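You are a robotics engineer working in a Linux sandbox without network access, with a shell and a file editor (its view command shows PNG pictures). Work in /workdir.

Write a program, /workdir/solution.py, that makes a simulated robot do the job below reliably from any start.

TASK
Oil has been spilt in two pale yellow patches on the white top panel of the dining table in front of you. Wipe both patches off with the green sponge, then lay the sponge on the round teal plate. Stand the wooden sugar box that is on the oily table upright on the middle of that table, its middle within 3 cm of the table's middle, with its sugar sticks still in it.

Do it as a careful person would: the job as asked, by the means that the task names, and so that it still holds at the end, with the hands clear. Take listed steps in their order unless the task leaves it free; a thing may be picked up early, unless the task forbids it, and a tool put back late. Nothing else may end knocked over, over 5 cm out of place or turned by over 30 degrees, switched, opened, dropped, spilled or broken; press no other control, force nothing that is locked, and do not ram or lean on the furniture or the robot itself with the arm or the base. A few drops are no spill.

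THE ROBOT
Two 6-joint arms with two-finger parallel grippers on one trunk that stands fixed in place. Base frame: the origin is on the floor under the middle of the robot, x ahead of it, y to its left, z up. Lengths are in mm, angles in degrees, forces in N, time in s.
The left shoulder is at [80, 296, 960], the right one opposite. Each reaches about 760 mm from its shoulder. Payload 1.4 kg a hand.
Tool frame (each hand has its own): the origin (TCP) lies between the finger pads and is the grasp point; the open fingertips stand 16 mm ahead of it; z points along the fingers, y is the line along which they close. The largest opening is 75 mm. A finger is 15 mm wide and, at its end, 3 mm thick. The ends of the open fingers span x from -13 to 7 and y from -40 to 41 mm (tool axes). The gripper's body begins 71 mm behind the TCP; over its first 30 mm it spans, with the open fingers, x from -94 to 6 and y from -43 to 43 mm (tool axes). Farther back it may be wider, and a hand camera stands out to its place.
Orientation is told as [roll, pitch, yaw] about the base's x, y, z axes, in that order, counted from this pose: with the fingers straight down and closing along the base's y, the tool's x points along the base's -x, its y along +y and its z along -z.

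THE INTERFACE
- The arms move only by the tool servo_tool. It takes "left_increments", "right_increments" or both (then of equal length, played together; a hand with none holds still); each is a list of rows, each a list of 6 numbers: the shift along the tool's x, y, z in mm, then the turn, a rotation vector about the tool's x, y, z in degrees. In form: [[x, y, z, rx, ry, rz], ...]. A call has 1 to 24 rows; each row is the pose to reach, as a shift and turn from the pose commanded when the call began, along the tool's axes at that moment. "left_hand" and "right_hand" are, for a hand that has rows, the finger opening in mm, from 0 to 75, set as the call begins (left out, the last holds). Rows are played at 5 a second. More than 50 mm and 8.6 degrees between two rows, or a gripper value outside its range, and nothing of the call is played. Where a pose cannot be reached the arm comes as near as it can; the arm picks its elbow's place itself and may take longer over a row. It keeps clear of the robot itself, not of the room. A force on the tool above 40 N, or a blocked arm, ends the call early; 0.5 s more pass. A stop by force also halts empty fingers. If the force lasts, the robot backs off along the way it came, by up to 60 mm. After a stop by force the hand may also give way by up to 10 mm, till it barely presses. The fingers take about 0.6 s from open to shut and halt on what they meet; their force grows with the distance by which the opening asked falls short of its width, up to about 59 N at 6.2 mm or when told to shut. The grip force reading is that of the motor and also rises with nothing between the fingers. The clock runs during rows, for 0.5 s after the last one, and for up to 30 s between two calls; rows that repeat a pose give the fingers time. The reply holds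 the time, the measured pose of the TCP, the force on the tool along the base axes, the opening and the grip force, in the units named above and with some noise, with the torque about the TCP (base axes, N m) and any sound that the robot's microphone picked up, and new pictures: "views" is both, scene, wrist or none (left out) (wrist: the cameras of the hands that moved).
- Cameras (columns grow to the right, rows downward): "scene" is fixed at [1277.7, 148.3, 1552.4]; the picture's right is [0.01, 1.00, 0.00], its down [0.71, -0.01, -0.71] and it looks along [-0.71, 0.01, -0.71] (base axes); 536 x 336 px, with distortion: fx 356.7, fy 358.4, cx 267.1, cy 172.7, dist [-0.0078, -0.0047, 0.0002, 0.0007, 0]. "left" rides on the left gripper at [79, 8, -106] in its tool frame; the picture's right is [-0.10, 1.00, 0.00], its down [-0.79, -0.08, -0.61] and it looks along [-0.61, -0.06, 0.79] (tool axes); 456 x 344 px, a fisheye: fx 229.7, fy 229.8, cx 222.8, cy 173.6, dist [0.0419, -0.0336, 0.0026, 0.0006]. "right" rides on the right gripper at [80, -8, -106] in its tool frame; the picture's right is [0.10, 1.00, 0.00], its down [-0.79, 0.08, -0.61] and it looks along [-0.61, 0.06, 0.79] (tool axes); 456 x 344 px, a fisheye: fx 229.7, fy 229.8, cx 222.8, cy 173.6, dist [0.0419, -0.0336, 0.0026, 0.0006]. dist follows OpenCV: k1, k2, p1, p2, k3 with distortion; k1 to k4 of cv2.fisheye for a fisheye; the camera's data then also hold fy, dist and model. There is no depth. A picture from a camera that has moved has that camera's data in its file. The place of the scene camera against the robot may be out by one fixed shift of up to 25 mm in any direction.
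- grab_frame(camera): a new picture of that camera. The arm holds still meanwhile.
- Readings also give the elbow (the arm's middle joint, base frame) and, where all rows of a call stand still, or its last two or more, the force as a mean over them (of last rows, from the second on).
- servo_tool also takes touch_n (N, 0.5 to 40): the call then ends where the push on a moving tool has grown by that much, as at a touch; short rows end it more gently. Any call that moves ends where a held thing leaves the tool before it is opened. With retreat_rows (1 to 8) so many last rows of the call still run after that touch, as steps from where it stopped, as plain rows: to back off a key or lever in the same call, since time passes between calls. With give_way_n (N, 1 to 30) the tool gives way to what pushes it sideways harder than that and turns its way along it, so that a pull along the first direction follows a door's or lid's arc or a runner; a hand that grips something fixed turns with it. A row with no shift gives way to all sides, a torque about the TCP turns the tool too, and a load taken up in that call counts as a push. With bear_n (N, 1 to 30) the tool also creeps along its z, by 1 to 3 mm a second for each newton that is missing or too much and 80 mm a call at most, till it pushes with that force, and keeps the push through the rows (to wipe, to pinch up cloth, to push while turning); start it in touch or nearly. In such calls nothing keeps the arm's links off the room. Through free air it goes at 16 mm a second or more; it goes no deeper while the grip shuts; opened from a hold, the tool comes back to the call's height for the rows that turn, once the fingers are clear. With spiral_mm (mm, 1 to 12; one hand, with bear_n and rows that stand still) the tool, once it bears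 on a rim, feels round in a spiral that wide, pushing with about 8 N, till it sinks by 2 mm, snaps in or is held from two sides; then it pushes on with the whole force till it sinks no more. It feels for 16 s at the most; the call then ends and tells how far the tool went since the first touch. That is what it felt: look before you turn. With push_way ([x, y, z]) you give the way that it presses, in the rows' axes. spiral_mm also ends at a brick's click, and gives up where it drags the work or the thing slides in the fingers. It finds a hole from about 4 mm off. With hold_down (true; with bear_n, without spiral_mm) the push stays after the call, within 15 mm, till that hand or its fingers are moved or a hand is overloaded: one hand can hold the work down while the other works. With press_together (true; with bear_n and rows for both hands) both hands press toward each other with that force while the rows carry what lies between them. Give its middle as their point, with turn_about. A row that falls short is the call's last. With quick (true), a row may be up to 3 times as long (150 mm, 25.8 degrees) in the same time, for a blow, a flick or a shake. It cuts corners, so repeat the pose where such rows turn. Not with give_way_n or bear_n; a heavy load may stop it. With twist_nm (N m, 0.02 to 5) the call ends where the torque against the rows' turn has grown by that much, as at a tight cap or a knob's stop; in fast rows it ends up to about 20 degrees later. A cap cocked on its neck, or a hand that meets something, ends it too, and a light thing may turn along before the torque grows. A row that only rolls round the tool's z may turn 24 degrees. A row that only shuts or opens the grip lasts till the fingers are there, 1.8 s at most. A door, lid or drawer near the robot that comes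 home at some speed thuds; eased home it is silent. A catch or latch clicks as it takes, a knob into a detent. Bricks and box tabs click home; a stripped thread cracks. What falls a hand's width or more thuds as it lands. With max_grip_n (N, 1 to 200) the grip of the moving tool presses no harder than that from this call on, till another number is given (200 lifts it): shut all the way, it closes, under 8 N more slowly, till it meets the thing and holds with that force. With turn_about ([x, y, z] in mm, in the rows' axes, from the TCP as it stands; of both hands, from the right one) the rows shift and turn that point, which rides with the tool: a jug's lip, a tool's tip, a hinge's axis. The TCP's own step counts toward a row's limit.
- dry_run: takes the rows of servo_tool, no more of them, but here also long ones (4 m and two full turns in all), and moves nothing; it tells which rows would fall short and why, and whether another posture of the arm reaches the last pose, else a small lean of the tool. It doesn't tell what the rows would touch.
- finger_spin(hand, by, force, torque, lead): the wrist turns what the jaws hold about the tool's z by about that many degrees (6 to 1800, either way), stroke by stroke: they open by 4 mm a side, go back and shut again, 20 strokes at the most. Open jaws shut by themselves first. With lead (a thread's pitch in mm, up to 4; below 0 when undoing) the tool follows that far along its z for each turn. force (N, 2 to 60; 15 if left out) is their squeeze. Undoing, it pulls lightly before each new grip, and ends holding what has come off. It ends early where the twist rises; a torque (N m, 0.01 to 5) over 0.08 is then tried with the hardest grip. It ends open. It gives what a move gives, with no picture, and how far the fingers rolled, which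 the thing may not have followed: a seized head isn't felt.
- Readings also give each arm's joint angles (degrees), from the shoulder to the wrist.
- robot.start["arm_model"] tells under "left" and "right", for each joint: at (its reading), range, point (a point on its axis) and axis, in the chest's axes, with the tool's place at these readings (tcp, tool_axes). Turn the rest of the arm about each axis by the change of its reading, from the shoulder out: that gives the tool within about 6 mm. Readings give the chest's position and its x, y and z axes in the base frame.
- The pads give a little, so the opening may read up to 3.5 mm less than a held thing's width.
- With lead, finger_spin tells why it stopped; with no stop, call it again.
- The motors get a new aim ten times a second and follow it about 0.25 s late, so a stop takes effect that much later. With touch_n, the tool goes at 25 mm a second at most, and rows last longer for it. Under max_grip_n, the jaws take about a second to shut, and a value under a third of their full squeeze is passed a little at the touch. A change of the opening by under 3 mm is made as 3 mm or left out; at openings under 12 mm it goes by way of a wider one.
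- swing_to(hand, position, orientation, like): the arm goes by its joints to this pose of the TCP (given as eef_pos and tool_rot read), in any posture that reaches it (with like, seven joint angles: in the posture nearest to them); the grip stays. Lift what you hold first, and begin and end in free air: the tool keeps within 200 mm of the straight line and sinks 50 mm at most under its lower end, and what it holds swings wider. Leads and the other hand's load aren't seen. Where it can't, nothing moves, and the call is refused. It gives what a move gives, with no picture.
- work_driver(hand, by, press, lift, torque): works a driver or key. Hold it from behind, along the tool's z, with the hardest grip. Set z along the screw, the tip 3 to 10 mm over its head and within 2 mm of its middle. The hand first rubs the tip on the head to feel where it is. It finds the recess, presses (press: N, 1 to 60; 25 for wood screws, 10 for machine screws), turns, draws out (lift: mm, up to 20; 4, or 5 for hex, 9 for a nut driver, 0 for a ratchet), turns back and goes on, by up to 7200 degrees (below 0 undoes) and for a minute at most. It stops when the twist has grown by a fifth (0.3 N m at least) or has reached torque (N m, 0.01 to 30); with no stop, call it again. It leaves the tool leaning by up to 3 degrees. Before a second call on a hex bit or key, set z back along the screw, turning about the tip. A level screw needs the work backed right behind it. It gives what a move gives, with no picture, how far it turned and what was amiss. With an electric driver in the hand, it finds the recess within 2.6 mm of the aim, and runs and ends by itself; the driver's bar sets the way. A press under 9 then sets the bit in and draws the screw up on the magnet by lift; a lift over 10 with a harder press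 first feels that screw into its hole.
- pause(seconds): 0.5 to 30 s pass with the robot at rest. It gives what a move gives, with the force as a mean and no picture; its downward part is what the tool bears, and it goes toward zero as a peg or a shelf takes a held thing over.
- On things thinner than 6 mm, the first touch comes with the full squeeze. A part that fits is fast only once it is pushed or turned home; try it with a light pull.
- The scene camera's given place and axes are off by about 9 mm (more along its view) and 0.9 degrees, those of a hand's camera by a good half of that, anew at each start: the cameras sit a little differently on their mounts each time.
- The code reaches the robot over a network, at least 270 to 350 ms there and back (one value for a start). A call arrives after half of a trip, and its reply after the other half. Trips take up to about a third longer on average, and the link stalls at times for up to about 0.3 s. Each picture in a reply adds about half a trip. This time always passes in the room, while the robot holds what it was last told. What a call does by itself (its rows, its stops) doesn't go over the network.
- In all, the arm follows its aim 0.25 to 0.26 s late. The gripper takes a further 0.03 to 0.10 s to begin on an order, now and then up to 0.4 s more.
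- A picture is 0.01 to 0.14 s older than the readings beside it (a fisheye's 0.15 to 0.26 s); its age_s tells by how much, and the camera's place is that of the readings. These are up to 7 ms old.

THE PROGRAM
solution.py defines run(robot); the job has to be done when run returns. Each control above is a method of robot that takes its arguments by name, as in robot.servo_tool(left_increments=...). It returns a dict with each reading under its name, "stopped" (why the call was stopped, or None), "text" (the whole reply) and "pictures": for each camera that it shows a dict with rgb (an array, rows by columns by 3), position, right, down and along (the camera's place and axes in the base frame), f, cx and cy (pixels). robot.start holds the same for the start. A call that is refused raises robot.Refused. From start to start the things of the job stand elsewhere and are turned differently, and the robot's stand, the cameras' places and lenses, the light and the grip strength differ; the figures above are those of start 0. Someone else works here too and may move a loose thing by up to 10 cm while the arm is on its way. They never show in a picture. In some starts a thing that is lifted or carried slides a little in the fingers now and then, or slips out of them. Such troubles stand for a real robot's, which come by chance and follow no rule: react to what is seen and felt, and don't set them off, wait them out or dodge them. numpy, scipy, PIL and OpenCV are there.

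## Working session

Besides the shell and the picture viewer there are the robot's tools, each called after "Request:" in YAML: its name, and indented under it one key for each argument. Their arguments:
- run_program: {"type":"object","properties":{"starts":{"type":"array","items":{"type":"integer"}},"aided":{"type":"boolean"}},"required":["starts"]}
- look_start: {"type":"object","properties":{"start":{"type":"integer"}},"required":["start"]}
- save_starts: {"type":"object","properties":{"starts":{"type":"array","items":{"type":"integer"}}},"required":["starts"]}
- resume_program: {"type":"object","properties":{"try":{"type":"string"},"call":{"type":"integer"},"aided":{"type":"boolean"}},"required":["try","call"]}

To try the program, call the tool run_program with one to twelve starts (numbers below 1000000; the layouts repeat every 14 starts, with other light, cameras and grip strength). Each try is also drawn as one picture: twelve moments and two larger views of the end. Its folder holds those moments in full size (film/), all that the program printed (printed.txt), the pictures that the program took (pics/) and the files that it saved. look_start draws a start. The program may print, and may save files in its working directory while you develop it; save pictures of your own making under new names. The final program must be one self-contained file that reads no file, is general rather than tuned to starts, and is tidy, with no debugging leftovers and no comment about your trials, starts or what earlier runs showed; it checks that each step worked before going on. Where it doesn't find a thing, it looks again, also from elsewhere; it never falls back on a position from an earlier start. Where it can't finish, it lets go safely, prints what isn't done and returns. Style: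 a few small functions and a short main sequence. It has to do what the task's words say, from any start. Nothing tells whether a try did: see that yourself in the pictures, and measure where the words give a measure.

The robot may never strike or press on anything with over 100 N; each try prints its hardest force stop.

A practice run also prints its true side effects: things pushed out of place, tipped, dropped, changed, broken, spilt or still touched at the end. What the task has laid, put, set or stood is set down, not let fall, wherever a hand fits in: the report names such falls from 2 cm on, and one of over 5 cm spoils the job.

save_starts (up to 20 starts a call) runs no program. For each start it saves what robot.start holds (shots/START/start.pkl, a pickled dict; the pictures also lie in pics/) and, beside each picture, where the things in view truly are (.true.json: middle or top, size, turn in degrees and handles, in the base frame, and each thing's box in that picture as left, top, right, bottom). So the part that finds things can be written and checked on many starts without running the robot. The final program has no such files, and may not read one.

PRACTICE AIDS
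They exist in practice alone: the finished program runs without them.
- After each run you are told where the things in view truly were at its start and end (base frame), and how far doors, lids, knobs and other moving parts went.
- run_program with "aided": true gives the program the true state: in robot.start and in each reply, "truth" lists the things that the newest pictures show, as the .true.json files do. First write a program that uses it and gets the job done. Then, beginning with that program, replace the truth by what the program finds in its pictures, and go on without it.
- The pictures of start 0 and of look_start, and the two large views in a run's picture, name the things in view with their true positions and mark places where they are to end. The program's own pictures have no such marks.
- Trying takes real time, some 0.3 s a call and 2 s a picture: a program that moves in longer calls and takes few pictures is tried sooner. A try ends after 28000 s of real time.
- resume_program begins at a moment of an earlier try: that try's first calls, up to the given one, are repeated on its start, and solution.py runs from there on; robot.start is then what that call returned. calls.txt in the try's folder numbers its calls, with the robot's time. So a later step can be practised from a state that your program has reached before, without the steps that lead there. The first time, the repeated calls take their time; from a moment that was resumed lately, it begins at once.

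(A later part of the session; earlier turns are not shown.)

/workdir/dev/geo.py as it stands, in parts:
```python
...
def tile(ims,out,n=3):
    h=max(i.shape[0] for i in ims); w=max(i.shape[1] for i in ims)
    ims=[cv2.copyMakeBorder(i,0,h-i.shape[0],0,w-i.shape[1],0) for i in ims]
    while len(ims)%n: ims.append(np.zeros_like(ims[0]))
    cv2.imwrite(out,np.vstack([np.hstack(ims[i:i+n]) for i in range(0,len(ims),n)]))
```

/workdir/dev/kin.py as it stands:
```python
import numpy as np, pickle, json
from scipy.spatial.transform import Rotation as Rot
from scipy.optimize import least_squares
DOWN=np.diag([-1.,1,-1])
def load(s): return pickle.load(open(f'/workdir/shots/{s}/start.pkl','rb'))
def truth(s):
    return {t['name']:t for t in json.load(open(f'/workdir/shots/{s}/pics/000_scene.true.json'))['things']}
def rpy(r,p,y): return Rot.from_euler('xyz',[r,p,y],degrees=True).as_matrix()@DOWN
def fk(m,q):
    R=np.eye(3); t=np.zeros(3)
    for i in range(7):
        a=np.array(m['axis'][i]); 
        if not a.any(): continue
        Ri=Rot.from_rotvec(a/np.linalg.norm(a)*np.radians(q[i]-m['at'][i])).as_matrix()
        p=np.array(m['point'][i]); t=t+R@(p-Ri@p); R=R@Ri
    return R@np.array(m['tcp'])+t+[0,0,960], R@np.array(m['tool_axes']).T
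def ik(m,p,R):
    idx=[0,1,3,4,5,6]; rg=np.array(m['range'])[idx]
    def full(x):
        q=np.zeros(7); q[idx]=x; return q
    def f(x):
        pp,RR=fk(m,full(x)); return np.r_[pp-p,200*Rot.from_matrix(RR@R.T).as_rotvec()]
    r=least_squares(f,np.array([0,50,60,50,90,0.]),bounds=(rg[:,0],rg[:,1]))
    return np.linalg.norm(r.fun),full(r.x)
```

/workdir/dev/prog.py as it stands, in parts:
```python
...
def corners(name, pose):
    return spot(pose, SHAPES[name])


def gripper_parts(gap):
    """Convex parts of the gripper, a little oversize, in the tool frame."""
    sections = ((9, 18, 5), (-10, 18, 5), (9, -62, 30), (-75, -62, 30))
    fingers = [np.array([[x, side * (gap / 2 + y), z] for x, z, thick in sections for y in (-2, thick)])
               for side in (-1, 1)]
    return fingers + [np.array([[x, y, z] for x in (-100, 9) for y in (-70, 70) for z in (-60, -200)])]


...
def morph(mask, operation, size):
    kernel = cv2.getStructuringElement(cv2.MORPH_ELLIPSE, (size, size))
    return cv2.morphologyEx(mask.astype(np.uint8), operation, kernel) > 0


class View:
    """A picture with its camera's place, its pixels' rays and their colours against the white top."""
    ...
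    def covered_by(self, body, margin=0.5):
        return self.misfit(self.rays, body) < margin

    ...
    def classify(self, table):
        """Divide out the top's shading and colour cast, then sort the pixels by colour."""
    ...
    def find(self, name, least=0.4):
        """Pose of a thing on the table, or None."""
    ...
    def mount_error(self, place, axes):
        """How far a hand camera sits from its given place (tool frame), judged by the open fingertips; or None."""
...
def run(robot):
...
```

View /workdir/runs/006_start1/film.png

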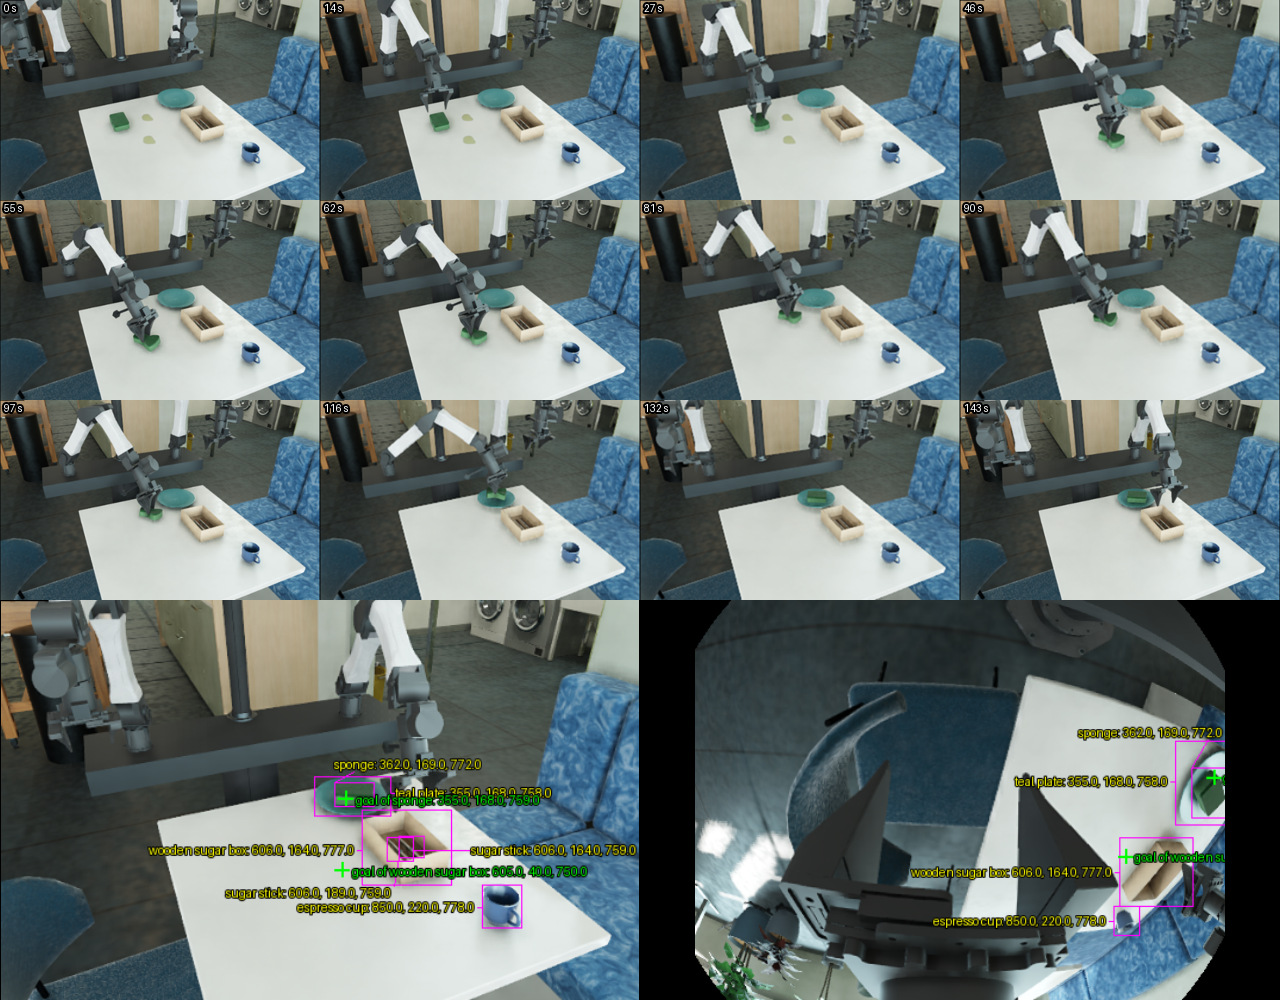

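```bash
cd /workdir; head -c 15000 runs/006_start0/printed.txt
```

```text
    [0] scene  sponge [356 -61   6] 0.95 plate [400 311   3] 0.94 box [642 227   0] 0.95 mug [858 273  -1] 0.65
  1 t1.7 l n1 [ 318.2  235.7 1021.4] [0.2, -0.3, 0.0] F[-0.3, -0.4, -0.1] gap 75.0 0.0N  {'views': 'wrist'} 
    mount [  3.2   1.5 -11.4]
  2 t3.9 l n5 [290.3 399.9 982.8] [0.6, -0.4, 0.3] F[-0.7, -1.3, 2.8] gap 75.0 0.0N   
  3 t6.9 r n11 [327.1 -64.9 896.6] [0.4, -9.9, 6.2] F[-4.5, -4.4, -0.6] gap 75.0 0.0N   
  4 t8.0 r n1 [327.1 -64.8 896.7] [0.4, -9.9, 6.2] F[-2.2, -3.1, -0.6] gap 75.0 0.0N  {'views': 'wrist'} 
    mount [ 3.4  0.3 -1.1]
    [4] wrist sponge [339.7 -55.5 754.3   7.5] score 0.97
    [5] scene  sponge [356 -60   8] 0.94 plate [401 311  -1] 0.94 box [642 227   0] 0.95 mug [858 273  -2] 0.67
  6 t11.3 r n5 [304.6 -59.5 823.9] [-0.8, -36.0, 7.8] F[4.7, 3.2, -0.4] gap 75.0 0.0N   ["right hand out of reach, approached as far as the arm can: row 5 (row 5: the arm would meet the robot's body; short by 4.0 mm and 1.0 degrees)"]
  7 t12.4 r n1 [304.6 -59.6 823.8] [-0.9, -36.0, 7.8] F[3.2, 1.7, -1.0] gap 75.0 0.1N  {'views': 'wrist'} 
    [7] wrist sponge [332.1 -51.5 760.2   6.7] score 0.92
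  8 t13.9 r n1 [300.4 -58.4 826.1] [-0.6, -36.9, 7.4] F[2.1, 0.9, -2.4] gap 75.0 0.1N   ["right hand out of reach, approached as far as the arm can: row 1 (row 1: the arm would meet the robot's body; short by 8.0 mm and 1.0 degrees)"]
  9 t15.0 r n1 [300.3 -58.4 826. ] [-0.6, -36.8, 7.4] F[2.2, 1.8, -1.7] gap 75.0 0.2N   ["right hand out of reach, approached as far as the arm can: row 1 (row 1: the arm would meet the robot's body; short by 7.0 mm and 1.0 degrees)"]
  10 t16.1 r n1 [300.2 -58.4 826. ] [-0.6, -36.8, 7.4] F[2.1, 2.4, -1.2] gap 75.0 0.2N   ["right hand out of reach, approached as far as the arm can: row 1 (row 1: the arm would meet the robot's body; short by 6.0 mm and 1.0 degrees)"]
  11 t17.1 r n1 [300.2 -58.4 826. ] [-0.6, -36.8, 7.4] F[2.6, 1.9, -1.3] gap 75.0 0.1N   ["right hand out of reach, approached as far as the arm can: row 1 (row 1: the arm would meet the robot's body; short by 7.0 mm and 1.0 degrees)"]
  12 t18.3 r n1 [300.1 -58.4 826. ] [-0.6, -36.8, 7.4] F[2.1, 1.8, -0.6] gap 75.0 0.1N   ["right hand out of reach, approached as far as the arm can: row 1 (row 1: the arm would meet the robot's body; short by 7.0 mm and 1.0 degrees)"]
  13 t19.5 r n1 [300.1 -58.4 826. ] [-0.6, -36.8, 7.4] F[2.0, 1.6, -1.1] gap 75.0 0.2N  {'views': 'wrist'} 
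    [13] wrist sponge [331.8 -51.2 760.3   6.5] score 0.94
  14 t21.1 r n1 [300.  -58.4 826. ] [-0.6, -36.8, 7.4] F[2.5, 2.2, -0.2] gap 75.0 0.1N   ["right hand out of reach, approached as far as the arm can: row 1 (row 1: the arm would meet the robot's body; short by 8.0 mm and 1.0 degrees)"]
  15 t22.1 r n1 [299.9 -58.4 826. ] [-0.6, -36.8, 7.4] F[2.4, 1.9, -0.9] gap 75.0 0.1N   ["right hand out of reach, approached as far as the arm can: row 1 (row 1: the arm would meet the robot's body; short by 7.0 mm and 1.0 degrees)"]
  16 t23.2 r n1 [299.9 -58.4 826. ] [-0.6, -36.8, 7.4] F[2.6, 2.7, -1.0] gap 75.0 0.0N   ["right hand out of reach, approached as far as the arm can: row 1 (row 1: the arm would meet the robot's body; short by 8.0 mm and 1.0 degrees)"]
  17 t24.3 r n1 [299.9 -58.4 826. ] [-0.6, -36.8, 7.4] F[1.7, 2.1, -1.1] gap 75.0 0.1N   ["right hand out of reach, approached as far as the arm can: row 1 (row 1: the arm would meet the robot's body; short by 7.0 mm and 1.0 degrees)"]
  18 t25.4 r n1 [300.  -58.6 825.8] [-0.6, -36.8, 7.4] F[2.7, 1.5, -1.4] gap 75.0 0.1N   ["right hand out of reach, approached as far as the arm can: row 1 (row 1: the arm would meet the robot's body; short by 8.0 mm and 1.0 degrees)"]
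  19 t26.5 r n1 [300.  -58.6 825.8] [-0.6, -36.8, 7.5] F[2.3, 2.1, -1.4] gap 75.0 0.0N  {'views': 'wrist'} 
    [19] wrist sponge [331.8 -51.2 760.2   6.5] score 0.93
  20 t28.0 r n1 [299.9 -58.6 825.8] [-0.6, -36.8, 7.5] F[1.7, 1.7, -1.3] gap 75.0 0.1N   ["right hand out of reach, approached as far as the arm can: row 1 (row 1: the arm would meet the robot's body; short by 8.0 mm and 1.0 degrees)"]
  21 t29.1 r n1 [299.9 -58.6 825.8] [-0.6, -36.8, 7.5] F[1.8, 2.1, -0.9] gap 75.0 0.1N   ["right hand out of reach, approached as far as the arm can: row 1 (row 1: the arm would meet the robot's body; short by 7.0 mm and 1.0 degrees)"]
  22 t30.2 r n1 [299.9 -58.6 825.8] [-0.6, -36.8, 7.5] F[2.0, 1.6, -0.7] gap 75.0 0.1N   ["right hand out of reach, approached as far as the arm can: row 1 (row 1: the arm would meet the robot's body; short by 7.0 mm and 1.0 degrees)"]
  23 t31.3 r n1 [299.8 -58.6 825.8] [-0.6, -36.8, 7.5] F[3.1, 2.2, -1.4] gap 75.0 0.1N   ["right hand out of reach, approached as far as the arm can: row 1 (row 1: the arm would meet the robot's body; short by 7.0 mm and 1.0 degrees)"]
  24 t32.4 r n1 [299.8 -58.6 825.8] [-0.6, -36.8, 7.5] F[2.4, 1.9, -1.6] gap 75.0 0.1N   ["right hand out of reach, approached as far as the arm can: row 1 (row 1: the arm would meet the robot's body; short by 8.0 mm and 1.0 degrees)"]
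  25 t33.5 r n1 [299.8 -58.6 825.8] [-0.6, -36.8, 7.5] F[1.9, 1.7, -1.0] gap 75.0 0.1N  {'views': 'wrist'} 
    [25] wrist sponge [331.9 -51.3 760.    6.6] score 0.93
    [26] scene  sponge [357 -60   7] 0.95 plate [401 311   3] 0.92 box [642 227   0] 0.94 mug [858 273  -2] 0.67
    shift [-24.2   9.2] table [607.6 102.5 750.   -0. ] oil [array([597.,  -8.]), array([446.,  40.])]
  27 t36.1 r n1 [299.7 -58.6 825.8] [-0.6, -36.8, 7.5] F[2.6, 1.8, -1.0] gap 75.0 0.0N 75  
  28 t37.2 r n4 [299.7 -58.6 825.8] [-0.6, -36.8, 7.5] F[2.3, 1.6, -1.2] gap 75.0 0.0N   ["right hand out of reach, approached as far as the arm can: row 1 (row 1: the arm would meet the robot's body; short by 7.0 mm and 0.0 degrees)"]
  29 t38.3 r n4 [299.6 -58.6 825.8] [-0.6, -36.8, 7.5] F[1.7, 2.1, -0.6] gap 75.0 0.2N   ["right hand out of reach, approached as far as the arm can: row 1 (row 1: the arm would meet the robot's body; short by 8.0 mm and 0.0 degrees)"]
  30 t39.4 r n4 [299.6 -58.6 825.8] [-0.6, -36.9, 7.5] F[1.6, 1.5, -1.8] gap 75.0 0.0N   ["right hand out of reach, approached as far as the arm can: row 1 (row 1: the arm would meet the robot's body; short by 9.0 mm and 0.0 degrees)"]
  31 t40.4 r n4 [299.6 -58.6 825.8] [-0.6, -36.9, 7.5] F[3.0, 1.4, -1.1] gap 75.0 0.0N   ["right hand out of reach, approached as far as the arm can: row 1 (row 1: the arm would meet the robot's body; short by 8.0 mm and 0.0 degrees)"]
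  32 t41.5 r n4 [299.6 -58.6 825.8] [-0.6, -36.9, 7.5] F[1.3, 2.9, -1.2] gap 75.0 0.0N   ["right hand out of reach, approached as far as the arm can: row 1 (row 1: the arm would meet the robot's body; short by 8.0 mm and 0.0 degrees)"]
  33 t42.6 r n8 [299.6 -58.6 825.8] [-0.6, -36.9, 7.5] F[1.9, 0.8, -1.3] gap 75.0 0.1N   ["right hand out of reach, approached as far as the arm can: row 1 (row 1: the arm would meet the robot's body; short by 5.0 mm and 0.0 degrees)"]
  34 t43.7 r n8 [299.5 -58.6 825.8] [-0.6, -36.9, 7.5] F[0.9, 1.4, -1.1] gap 75.0 0.1N   ["right hand out of reach, approached as far as the arm can: row 1 (row 1: the arm would meet the robot's body; short by 6.0 mm and 0.0 degrees)"]
  35 t44.8 r n8 [299.5 -58.6 825.8] [-0.6, -36.9, 7.5] F[1.6, 1.9, -1.3] gap 75.0 0.0N   ["right hand out of reach, approached as far as the arm can: row 1 (row 1: the arm would meet the robot's body; short by 6.0 mm and 0.0 degrees)"]
  36 t45.9 r n8 [299.5 -58.6 825.8] [-0.6, -36.9, 7.5] F[1.6, 1.1, -1.6] gap 75.0 0.0N   ["right hand out of reach, approached as far as the arm can: row 1 (row 1: the arm would meet the robot's body; short by 6.0 mm and 0.0 degrees)"]
  37 t47.0 r n8 [299.5 -58.6 825.9] [-0.6, -36.9, 7.5] F[1.7, 1.9, -1.6] gap 75.0 0.1N   ["right hand out of reach, approached as far as the arm can: row 1 (row 1: the arm would meet the robot's body; short by 6.0 mm and 0.0 degrees)"]
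  38 t48.0 r n1 [299.4 -58.3 826. ] [-0.6, -36.9, 7.5] F[1.0, 1.6, -0.4] gap 75.0 0.1N  {'views': 'wrist'} 
    [38] wrist sponge [332.  -51.4 760.3   6.5] score 0.93
  39 t55.3 r n8 [299.9 -58.2 826.9] [-0.2, -37.3, 7.3] F[1.2, 2.5, -0.9] gap 0.0 0.1N 0 {'max_grip_n': 15} 
  40 t56.5 r n1 [299.9 -58.3 826.9] [-0.2, -37.3, 7.3] F[1.5, 2.1, -0.7] gap 0.0 0.2N  {'views': 'wrist'} 
  41 t58.4 r n4 [297.5 -57.4 852.8] [-0.5, -37.3, 6.8] F[0.7, -0.9, -2.8] gap 0.0 0.1N   
  42 t59.5 r n1 [299.  -55.2 857.4] [-0.1, -38.1, 6.6] F[1.1, -0.8, -3.1] gap 0.0 0.1N   
  43 t60.6 r n1 [298.9 -55.  857.3] [-0.1, -38.1, 6.6] F[0.4, 0.1, -2.3] gap 0.0 0.1N  {'views': 'wrist'} 
  44 t65.8 r n20 [587.  -48.3 872.2] [0.1, -39.6, 28.8] F[-12.0, -5.0, -0.3] gap 0.0 0.2N   
  45 t67.1 r n2 [585.7 -49.8 862. ] [-0.1, -38.5, 29.4] F[-0.5, 0.3, 1.3] gap 0.0 0.1N   
  46 t68.2 r n1 [584.9 -50.6 857.5] [0.1, -38.0, 29.2] F[0.0, 1.1, 2.0] gap 0.0 0.0N   
  47 t69.9 r n4 [582.6 -52.7 825.2] [0.1, -37.7, 29.1] F[-2.3, -0.2, 2.8] gap 0.0 0.0N   
  48 t72.8 r n10 [582.7 -52.7 795.2] [0.1, -37.7, 29.1] F[-0.5, 1.3, 0.6] gap 0.0 0.1N  {'bear_n': 3} 
  49 t75.1 r n7 [557.2  -4.4 776.5] [-0.5, -37.9, 28.8] F[-1.5, -3.2, 3.6] gap 0.0 0.2N  {'bear_n': 3} 
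  50 t76.2 r n1 [551.6   5.8 776.7] [-1.0, -38.1, 29.2] F[-3.3, -2.2, 3.0] gap 0.0 0.0N  {'bear_n': 3} 
  51 t77.3 r n1 [550.8   7.2 776.6] [-0.8, -38.1, 29.3] F[-3.4, -2.7, 2.3] gap 0.0 0.1N  {'views': 'wrist'} 
  53 t80.4 r n7 [572.5 -24.6 774.7] [3.9, -38.9, 29.0] F[-10.5, -1.1, 5.0] gap 0.0 0.0N  {'bear_n': 3} 
  54 t81.9 r n3 [590.2 -55.6 774.2] [3.4, -39.5, 29.0] F[-5.9, -0.7, 4.5] gap 0.0 0.0N  {'bear_n': 3} 
  55 t83.0 r n1 [590.  -55.1 774.2] [3.2, -39.8, 28.9] F[2.0, 1.9, 6.7] gap 0.0 0.1N  {'bear_n': 3} 
  56 t84.2 r n1 [589.9 -55.1 774.3] [3.2, -39.8, 29.0] F[1.7, 1.2, 5.7] gap 0.0 0.1N  {'views': 'wrist'} 
  58 t87.3 r n7 [583.1 -40.2 776.1] [-6.4, -41.0, 28.7] F[4.3, -4.5, 7.1] gap 0.0 0.0N  {'bear_n': 3} 
  59 t89.4 r n6 [559.    7.5 777. ] [-6.8, -42.7, 28.3] F[1.2, -5.1, 6.4] gap 0.0 0.0N  {'bear_n': 3} 
  60 t90.5 r n1 [558.6   8.5 777.2] [-6.7, -42.8, 28.3] F[2.1, -5.0, 6.1] gap 0.0 0.1N  {'views': 'wrist'} 
  62 t94.1 r n9 [519.   23.2 812. ] [6.5, -31.1, 30.1] F[-0.6, 0.2, -2.8] gap 0.0 0.1N   
  63 t96.2 r n6 [549.8   6.1 854. ] [0.6, -37.2, 29.6] F[1.2, 0.0, -1.6] gap 0.0 0.1N   
  64 t98.8 r n8 [449.7  -6.9 862. ] [-0.8, -39.0, 42.0] F[4.8, 3.3, 0.0] gap 0.0 0.1N   
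  65 t99.9 r n1 [446.2  -5.2 861.1] [-0.4, -38.6, 42.7] F[4.8, 2.0, -1.3] gap 0.0 0.1N   
  66 t101.0 r n1 [443.   -6.  857.7] [0.0, -38.1, 42.9] F[3.9, 1.6, -0.2] gap 0.0 0.0N   
  67 t102.7 r n4 [443.4  -4.5 833.7] [0.0, -38.6, 42.7] F[0.9, 0.3, 2.2] gap 0.0 0.1N   
  68 t103.7 r n1 [442.9  -5.5 826.4] [0.1, -38.2, 42.6] F[-1.6, -1.5, 1.5] gap 0.0 0.0N   
  69 t106.6 r n10 [442.7  -5.1 795.8] [0.1, -38.0, 42.6] F[-2.4, -1.8, 2.6] gap 0.0 0.1N  {'bear_n': 5} 
  70 t108.9 r n7 [402.5  40.7 777. ] [0.2, -38.4, 42.5] F[-0.5, -2.7, 4.3] gap 0.0 0.0N  {'bear_n': 5} 
  71 t110.0 r n1 [402.5  40.7 777. ] [0.2, -38.4, 42.5] F[0.4, -1.2, 3.1] gap 0.0 0.1N  {'views': 'wrist'} 
  73 t113.1 r n7 [426.   17.1 774.9] [5.2, -39.6, 42.7] F[-5.4, 0.2, 7.0] gap 0.0 0.0N  {'bear_n': 5} 
  74 t114.5 r n3 [443.7  -1.2 774. ] [5.9, -40.3, 42.6] F[-7.2, 0.4, 6.7] gap 0.0 0.0N  {'bear_n': 5} 
  75 t115.6 r n1 [443.8  -1.3 774.1] [5.9, -40.3, 42.6] F[-7.8, 0.7, 5.6] gap 0.0 0.0N  {'views': 'wrist'} 
  77 t118.8 r n7 [436.9   8.7 776.4] [-3.7, -41.1, 43.0] F[2.0, -3.2, 8.1] gap 0.0 0.0N  {'bear_n': 5} 
  78 t120.7 r n5 [416.3  34.3 777.9] [-7.9, -42.8, 43.1] F[5.1, -4.0, 7.6] gap 0.0 0.1N  {'bear_n': 5} 
  79 t122.0 r n2 [405.8  45.  778.3] [-8.2, -44.4, 42.7] F[5.3, -3.5, 6.6] gap 0.0 0.1N  {'bear_n': 5} 
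  80 t123.1 r n1 [405.4  45.4 778.3] [-8.1, -44.4, 42.7] F[5.9, -3.3, 5.1] gap 0.0 0.1N  {'views': 'wrist'} 
  82 t126.5 r n8 [361.7  48.4 819.7] [7.5, -30.3, 43.8] F[-3.8, -2.9, -2.1] gap 0.0 0.0N   
  83 t128.6 r n6 [397.5  42.6 854.6] [0.4, -37.1, 42.8] F[-0.9, 0.9, -1.4] gap 0.0 0.0N   
  84 t131.4 r n10 [305.4 -53.2 862.1] [1.3, -39.1, 5.5] F[3.0, 2.9, -1.0] gap 0.0 0.0N   
  85 t132.5 r n1 [298.7 -55.1 858.3] [0.3, -38.2, 6.4] F[2.5, 0.6, 0.3] gap 0.0 0.2N   
    [86] scene  sponge [332 -51   8] 0.94 plate [376 320   0] 0.92 box [618 237   0] 0.96 mug [834 282  -2] 0.65
oil left [(223, array([596.,  -8.])), (182, array([444.,  39.]))]
  87 t136.5 r n10 [410.5  40.7 857.9] [0.0, -38.5, 0.7] F[-3.6, -5.0, 0.1] gap 0.0 0.1N   
  88 t138.8 r n7 [414.9  41.7 832. ] [0.1, -38.2, -0.2] F[0.2, -0.4, 2.3] gap 0.0 0.1N   
  89 t140.2 r n2 [413.9  39.2 827. ] [0.0, -38.1, -0.3] F[-0.7, 0.1, 3.1] gap 0.0 0.1N   
  90 t142.7 r n6 [413.9  39.4 827.1] [0.2, -38.1, -0.7] F[-0.4, -0.6, 1.5] gap 75.0 0.0N 75  
  91 t145.0 r n7 [388.1  33.7 871.1] [-1.7, -36.6, 0.8] F[2.7, 2.8, -2.0] gap 75.0 0.0N   
  92 t146.5 r n3 [386.3  32.1 940. ] [-0.1, -38.0, -0.1] F[2.0, 2.9, -1.5] gap 75.0 0.0N   
  93 t149.7 r n12 [ 293.5 -396.   981.6] [0.9, -1.1, -0.1] F[-0.1, 0.4, 0.3] gap 75.0 0.0N   
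    [94] scene  sponge [332 -51   7] 0.95 plate [377 320   1] 0.94 box [618 236   0] 0.94 mug [834 282  -1] 0.66
  95 t154.6 l n14 [300.8 -57.1 901.5] [-0.9, -9.5, 7.1] F[-0.8, 1.8, -0.2] gap 75.0 0.0N   
  96 t155.7 l n1 [301.  -57.1 901.4] [-0.9, -9.6, 7.1] F[-1.8, 3.3, -0.5] gap 75.0 0.0N  {'views': 'wrist'} 
    mount [  3.9   1.3 -12.2]
    [96] wrist sponge [330.9 -75.  753.2   8.5] score 0.96
    [97] scene  sponge [332 -51   8] 0.95 plate [376 320   3] 0.93 box [618 236   0] 0.93 mug [834 282  -2] 0.66
  98 t158.8 l n4 [295.  -81.2 826.6] [-0.3, -19.6, 8.6] F[0.9, 0.3, 1.5] gap 75.0 0.1N   
  99 t159.9 l n1 [292.7 -80.9 822.1] [0.1, -20.2, 8.2] F[0.3, 0.2, 1.3] gap 75.0 0.0N   
  100 t160.9 l n1 [292.7 -80.9 821.9] [0.2, -20.2, 8.2] F[0.5, 0.4, 2.6] gap 75.0 0.1N  {'views': 'wrist'} 
    [100] wrist sponge [328.3 -70.8 756.7   7.9] score 0.95
  101 t162.4 l n1 [287.9 -71.4 812.1] [1.5, -19.6, 7.8] F[2.8, -6.5, -1.3] gap 75.0 0.1N   
  102 t163.5 l n1 [291.1 -75.2 825.2] [0.3, -20.1, 7.9] F[0.4, 0.3, -1.3] gap 75.0 0.1N   
  103 t164.6 l n1 [291.2 -75.3 825.4] [0.2, -20.1, 7.9] F[1.0, -1.8, -2.0] gap 75.0 0.1N  {'views': 'wrist'} 
    mount [  3.5   1.4 -12.1]
    [103] wrist sponge [329.8 -69.8 757.2   8. ] score 0.95
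    [104] scene  sponge [332 -51   7] 0.93 plate [376 321   2] 0.94 box [618 237   0] 0.95 mug [834 282  -1] 0.67
    shift [ -2.  -18.5] table [605.6  84.  750.   -0. ] oil [array([595., -26.]), array([444.,  21.])]
  105 t167.3 l n1 [291.3 -75.4 825.6] [0.2, -20.1, 7.9] F[1.5, -1.6, -1.4] gap 75.0 0.0N 75  
  106 t169.1 l n4 [313.8 -75.4 807.6] [-1.4, -20.8, 8.7] F[-3.3, 3.1, 0.6] gap 75.0 0.1N   
  107 t170.4 l n2 [314.1 -71.9 795.5] [0.0, -19.9, 7.8] F[-4.9, 7.2, 1.3] gap 75.0 0.0N   
  108 t171.9 l n3 [320.1 -70.2 783.6] [0.4, -19.9, 7.8] F[-2.8, 4.5, 0.2] gap 75.0 0.1N   
  109 t173.0 l n1 [320.2 -70.2 783.6] [0.4, -19.9, 7.8] F[-2.3, 3.7, 0.8] gap 75.0 0.1N  {'views': 'wrist'} 
    [109] wrist sponge [327.7 -70.6 756.9   8.8] score 0.92
  110 t179.3 l n8 [322.6 -72.6 786.4] [-0.1, -19.9, 7.6] F[0.6, -2.2, 2.5] gap 32.3 8.5N 0 {'max_grip_n': 15} 
  111 t180.3
```

View /workdir/runs/006_start0/film.png

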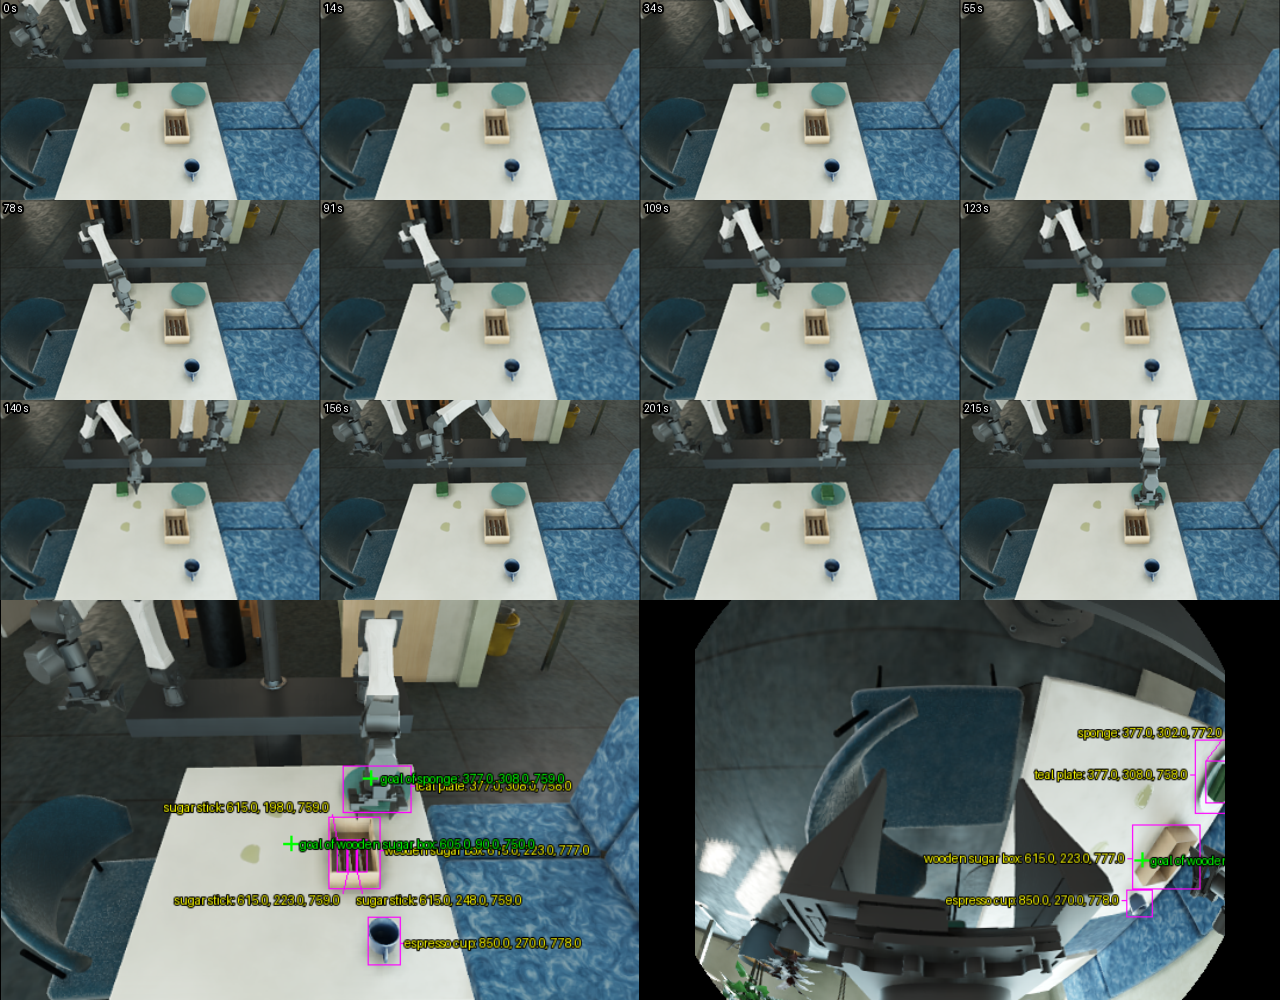

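```bash
cd /workdir/dev; cat > rv.py <<'E'
from geo import *
import prog
COL={'sponge':(0,255,0),'plate':(255,255,0),'box':(0,128,255),'mug':(255,0,0),'oil':(0,255,255)}
def log(run): return pickle.load(open(f'/workdir/runs/{run}/log.pkl','rb'))
def table_of(run):
    s=int(run.split('start')[1])%14; return np.r_[truth(s)['first dining table']['top'],0]
def wrist(L,i,table):
    n,k,r=L[i]; side=[c for c in r['pictures'] if c!='scene'][0]
    t=np.array(r[side+'_eef_pos']); R=rpy(*r[side+'_tool_rot']); ms=[]
    for n2,k2,r2 in L[:i+1]:
        if side in r2.get('pictures',{}) and r2.get(side+'_finger_gap',0)>74 and n2!='start':
            m=prog.View(r2['pictures'][side]).mount_error(np.array(r2[side+'_eef_pos']),rpy(*r2[side+'_tool_rot']))
            if m is not None: ms.append(m); break
    v=prog.View(r['pictures'][side]); v.eye=v.eye+R@np.median(ms or [np.zeros(3)],axis=0); v.pivot,v.doubt=t,(4,2.5,2.5)
    for b in prog.gripper_parts(r[side+'_finger_gap']): v.hidden|=v.covered_by(b@R.T+t)
    v.classify(table); v.raw=r['pictures'][side]['rgb'][:,:,::-1].copy(); return v
def show(v,things={},masks=True):
    im=v.rgb[:,:,::-1].clip(0,255).astype(np.uint8).copy()
    if masks:
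        for k,c in COL.items():
            if k in v.masks: m=v.masks[k]&~v.hidden; im[m]=(im[m]*.4+np.array(c)*.6).astype(np.uint8)
    for k,p in things.items():
        if p is None: continue
        m=v.covered_by(prog.corners(k,p)); im[m&~prog.morph(m,cv2.MORPH_ERODE,3)]=(0,0,255)
    m=v.hidden; im[m&~prog.morph(m,cv2.MORPH_ERODE,3)]=(255,0,255)
    return im
E
python - <<'E'
from rv import *
ims=[]
for run,idx in(('006_start1',(85,90)),('006_start0',(125,131)),('006_start3',(93,96))):
    L=log(run)
    for i in idx:
        v=wrist(L,i,table_of(run)); ims+=[v.raw,show(v,{'box':v.find('box',0.1)})]
tile(ims,'m1.png',4)
E
```

```text
(no output)
```

View /workdir/dev/m1.png

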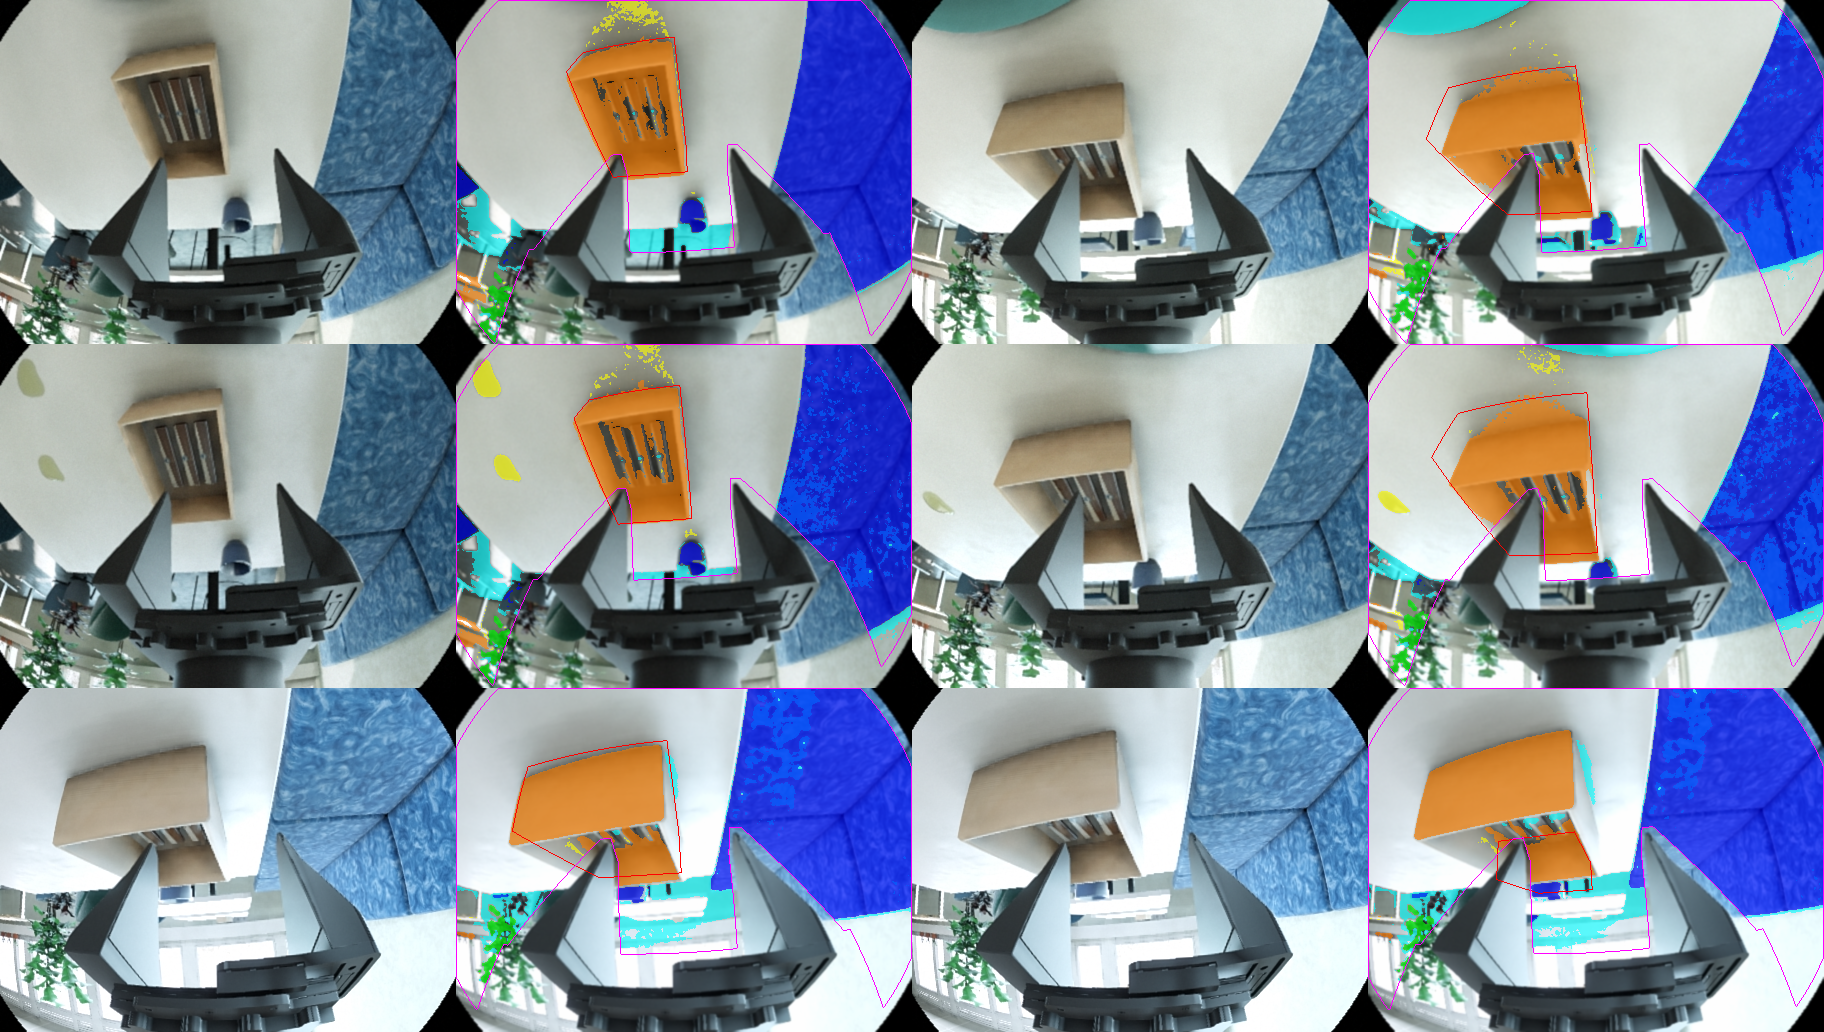

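```bash
cd /workdir/dev; grep -A12 "scene" ../runs/006_start3/printed.txt | tail -32 | cut -c1-260 | head -14; python - <<'E'
from rv import *
ims=[]
cm=lambda m,sc:cv2.applyColorMap(np.clip(128+m/sc*128,0,255).astype(np.uint8),cv2.COLORMAP_TURBO)
for run,idx in(('006_start1',(90,)),('006_start0',(131,)),('006_start3',(88,96))):
    L=log(run)
    for i in idx:
        if not L[i][2].get('pictures') or 'left' not in L[i][2]['pictures']: i=[j for j in range(len(L)) if 'left' in L[j][2].get('pictures',{})][2]
        v=wrist(L,i,table_of(run)); ims+=[v.raw,cm(v.warm,.2),cm(v.cool,.3),cm(v.light,1)]
        if run!='006_start3': print([(r,round(float(v.warm[r,170]),2),round(float(v.cool[r,170]),2)) for r in range(50,130,8)])
tile(ims,'m1.png',4)
E
```

```text
--
    [73] scene  sponge [ 483 -142    7] 0.57 plate [415 135   1] 0.85 box [690 266   0] 0.86 mug [892 225   3] 0.63
oil left []
  74 t118.1 r n9 [503.7 -28.  812.5] [-0.7, -39.0, 32.3] F[-6.3, -5.0, 0.2] gap 29.4 9.2N   
  75 t119.2 r n1 [501.5 -25.5 805.5] [-0.2, -37.9, 32.8] F[-5.8, -2.4, 0.8] gap 29.4 8.7N   
  76 t122.7 r n13 [412.  135.1 808.9] [0.4, -38.3, 52.1] F[-0.2, -1.7, 1.2] gap 29.4 8.9N   
  77 t123.7 r n1 [412.1 133.5 805.4] [0.3, -37.9, 52.0] F[-2.1, -3.3, 1.7] gap 29.4 9.4N   
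  78 t125.6 r n5 [416.4 136.5 788.7] [-0.1, -38.6, 52.6] F[-1.0, -2.3, 2.6] gap 29.4 9.2N   
  79 t126.8 r n2 [416.8 137.3 786.7] [-0.2, -39.1, 52.5] F[-0.5, -1.6, 4.0] gap 29.4 9.3N   
  80 t128.1 r n2 [416.7 136.4 785.4] [0.1, -39.0, 52.0] F[-4.4, -4.9, 4.0] gap 29.4 9.6N   
  81 t129.1 r n1 [416.  136.3 785.1] [0.1, -38.9, 51.9] F[-1.0, -0.6, 3.0] gap 29.4 10.2N   
  82 t130.2 r n1 [416.3 135.5 784.6] [0.0, -38.9, 52.1] F[0.7, 0.9, 2.9] gap 29.4 9.7N   
  83 t132.4 r n6 [408.1 126.6 770.8] [0.1, -35.8, 52.0] F[-1.0, -0.2, 1.3] gap 75.0 0.0N 75  
  84 t134.7 r n7 [391.2 103.8 819.2] [-0.3, -36.1, 52.2] F[3.3, 5.3, -0.5] gap 75.0 0.0N   
[(50, 0.03, -0.04), (58, 0.03, -0.07), (66, 0.04, -0.08), (74, 0.06, -0.08), (82, 0.05, -0.08), (90, 0.18, -0.25), (98, 0.16, -0.25), (106, 0.16, -0.24), (114, 0.16, -0.23), (122, 0.14, -0.23)]
[(50, 0.04, -0.07), (58, 0.05, -0.08), (66, 0.05, -0.09), (74, 0.07, -0.1), (82, 0.15, -0.19), (90, 0.19, -0.24), (98, 0.18, -0.22), (106, 0.17, -0.21), (114, 0.14, -0.19), (122, 0.14, -0.2)]
```

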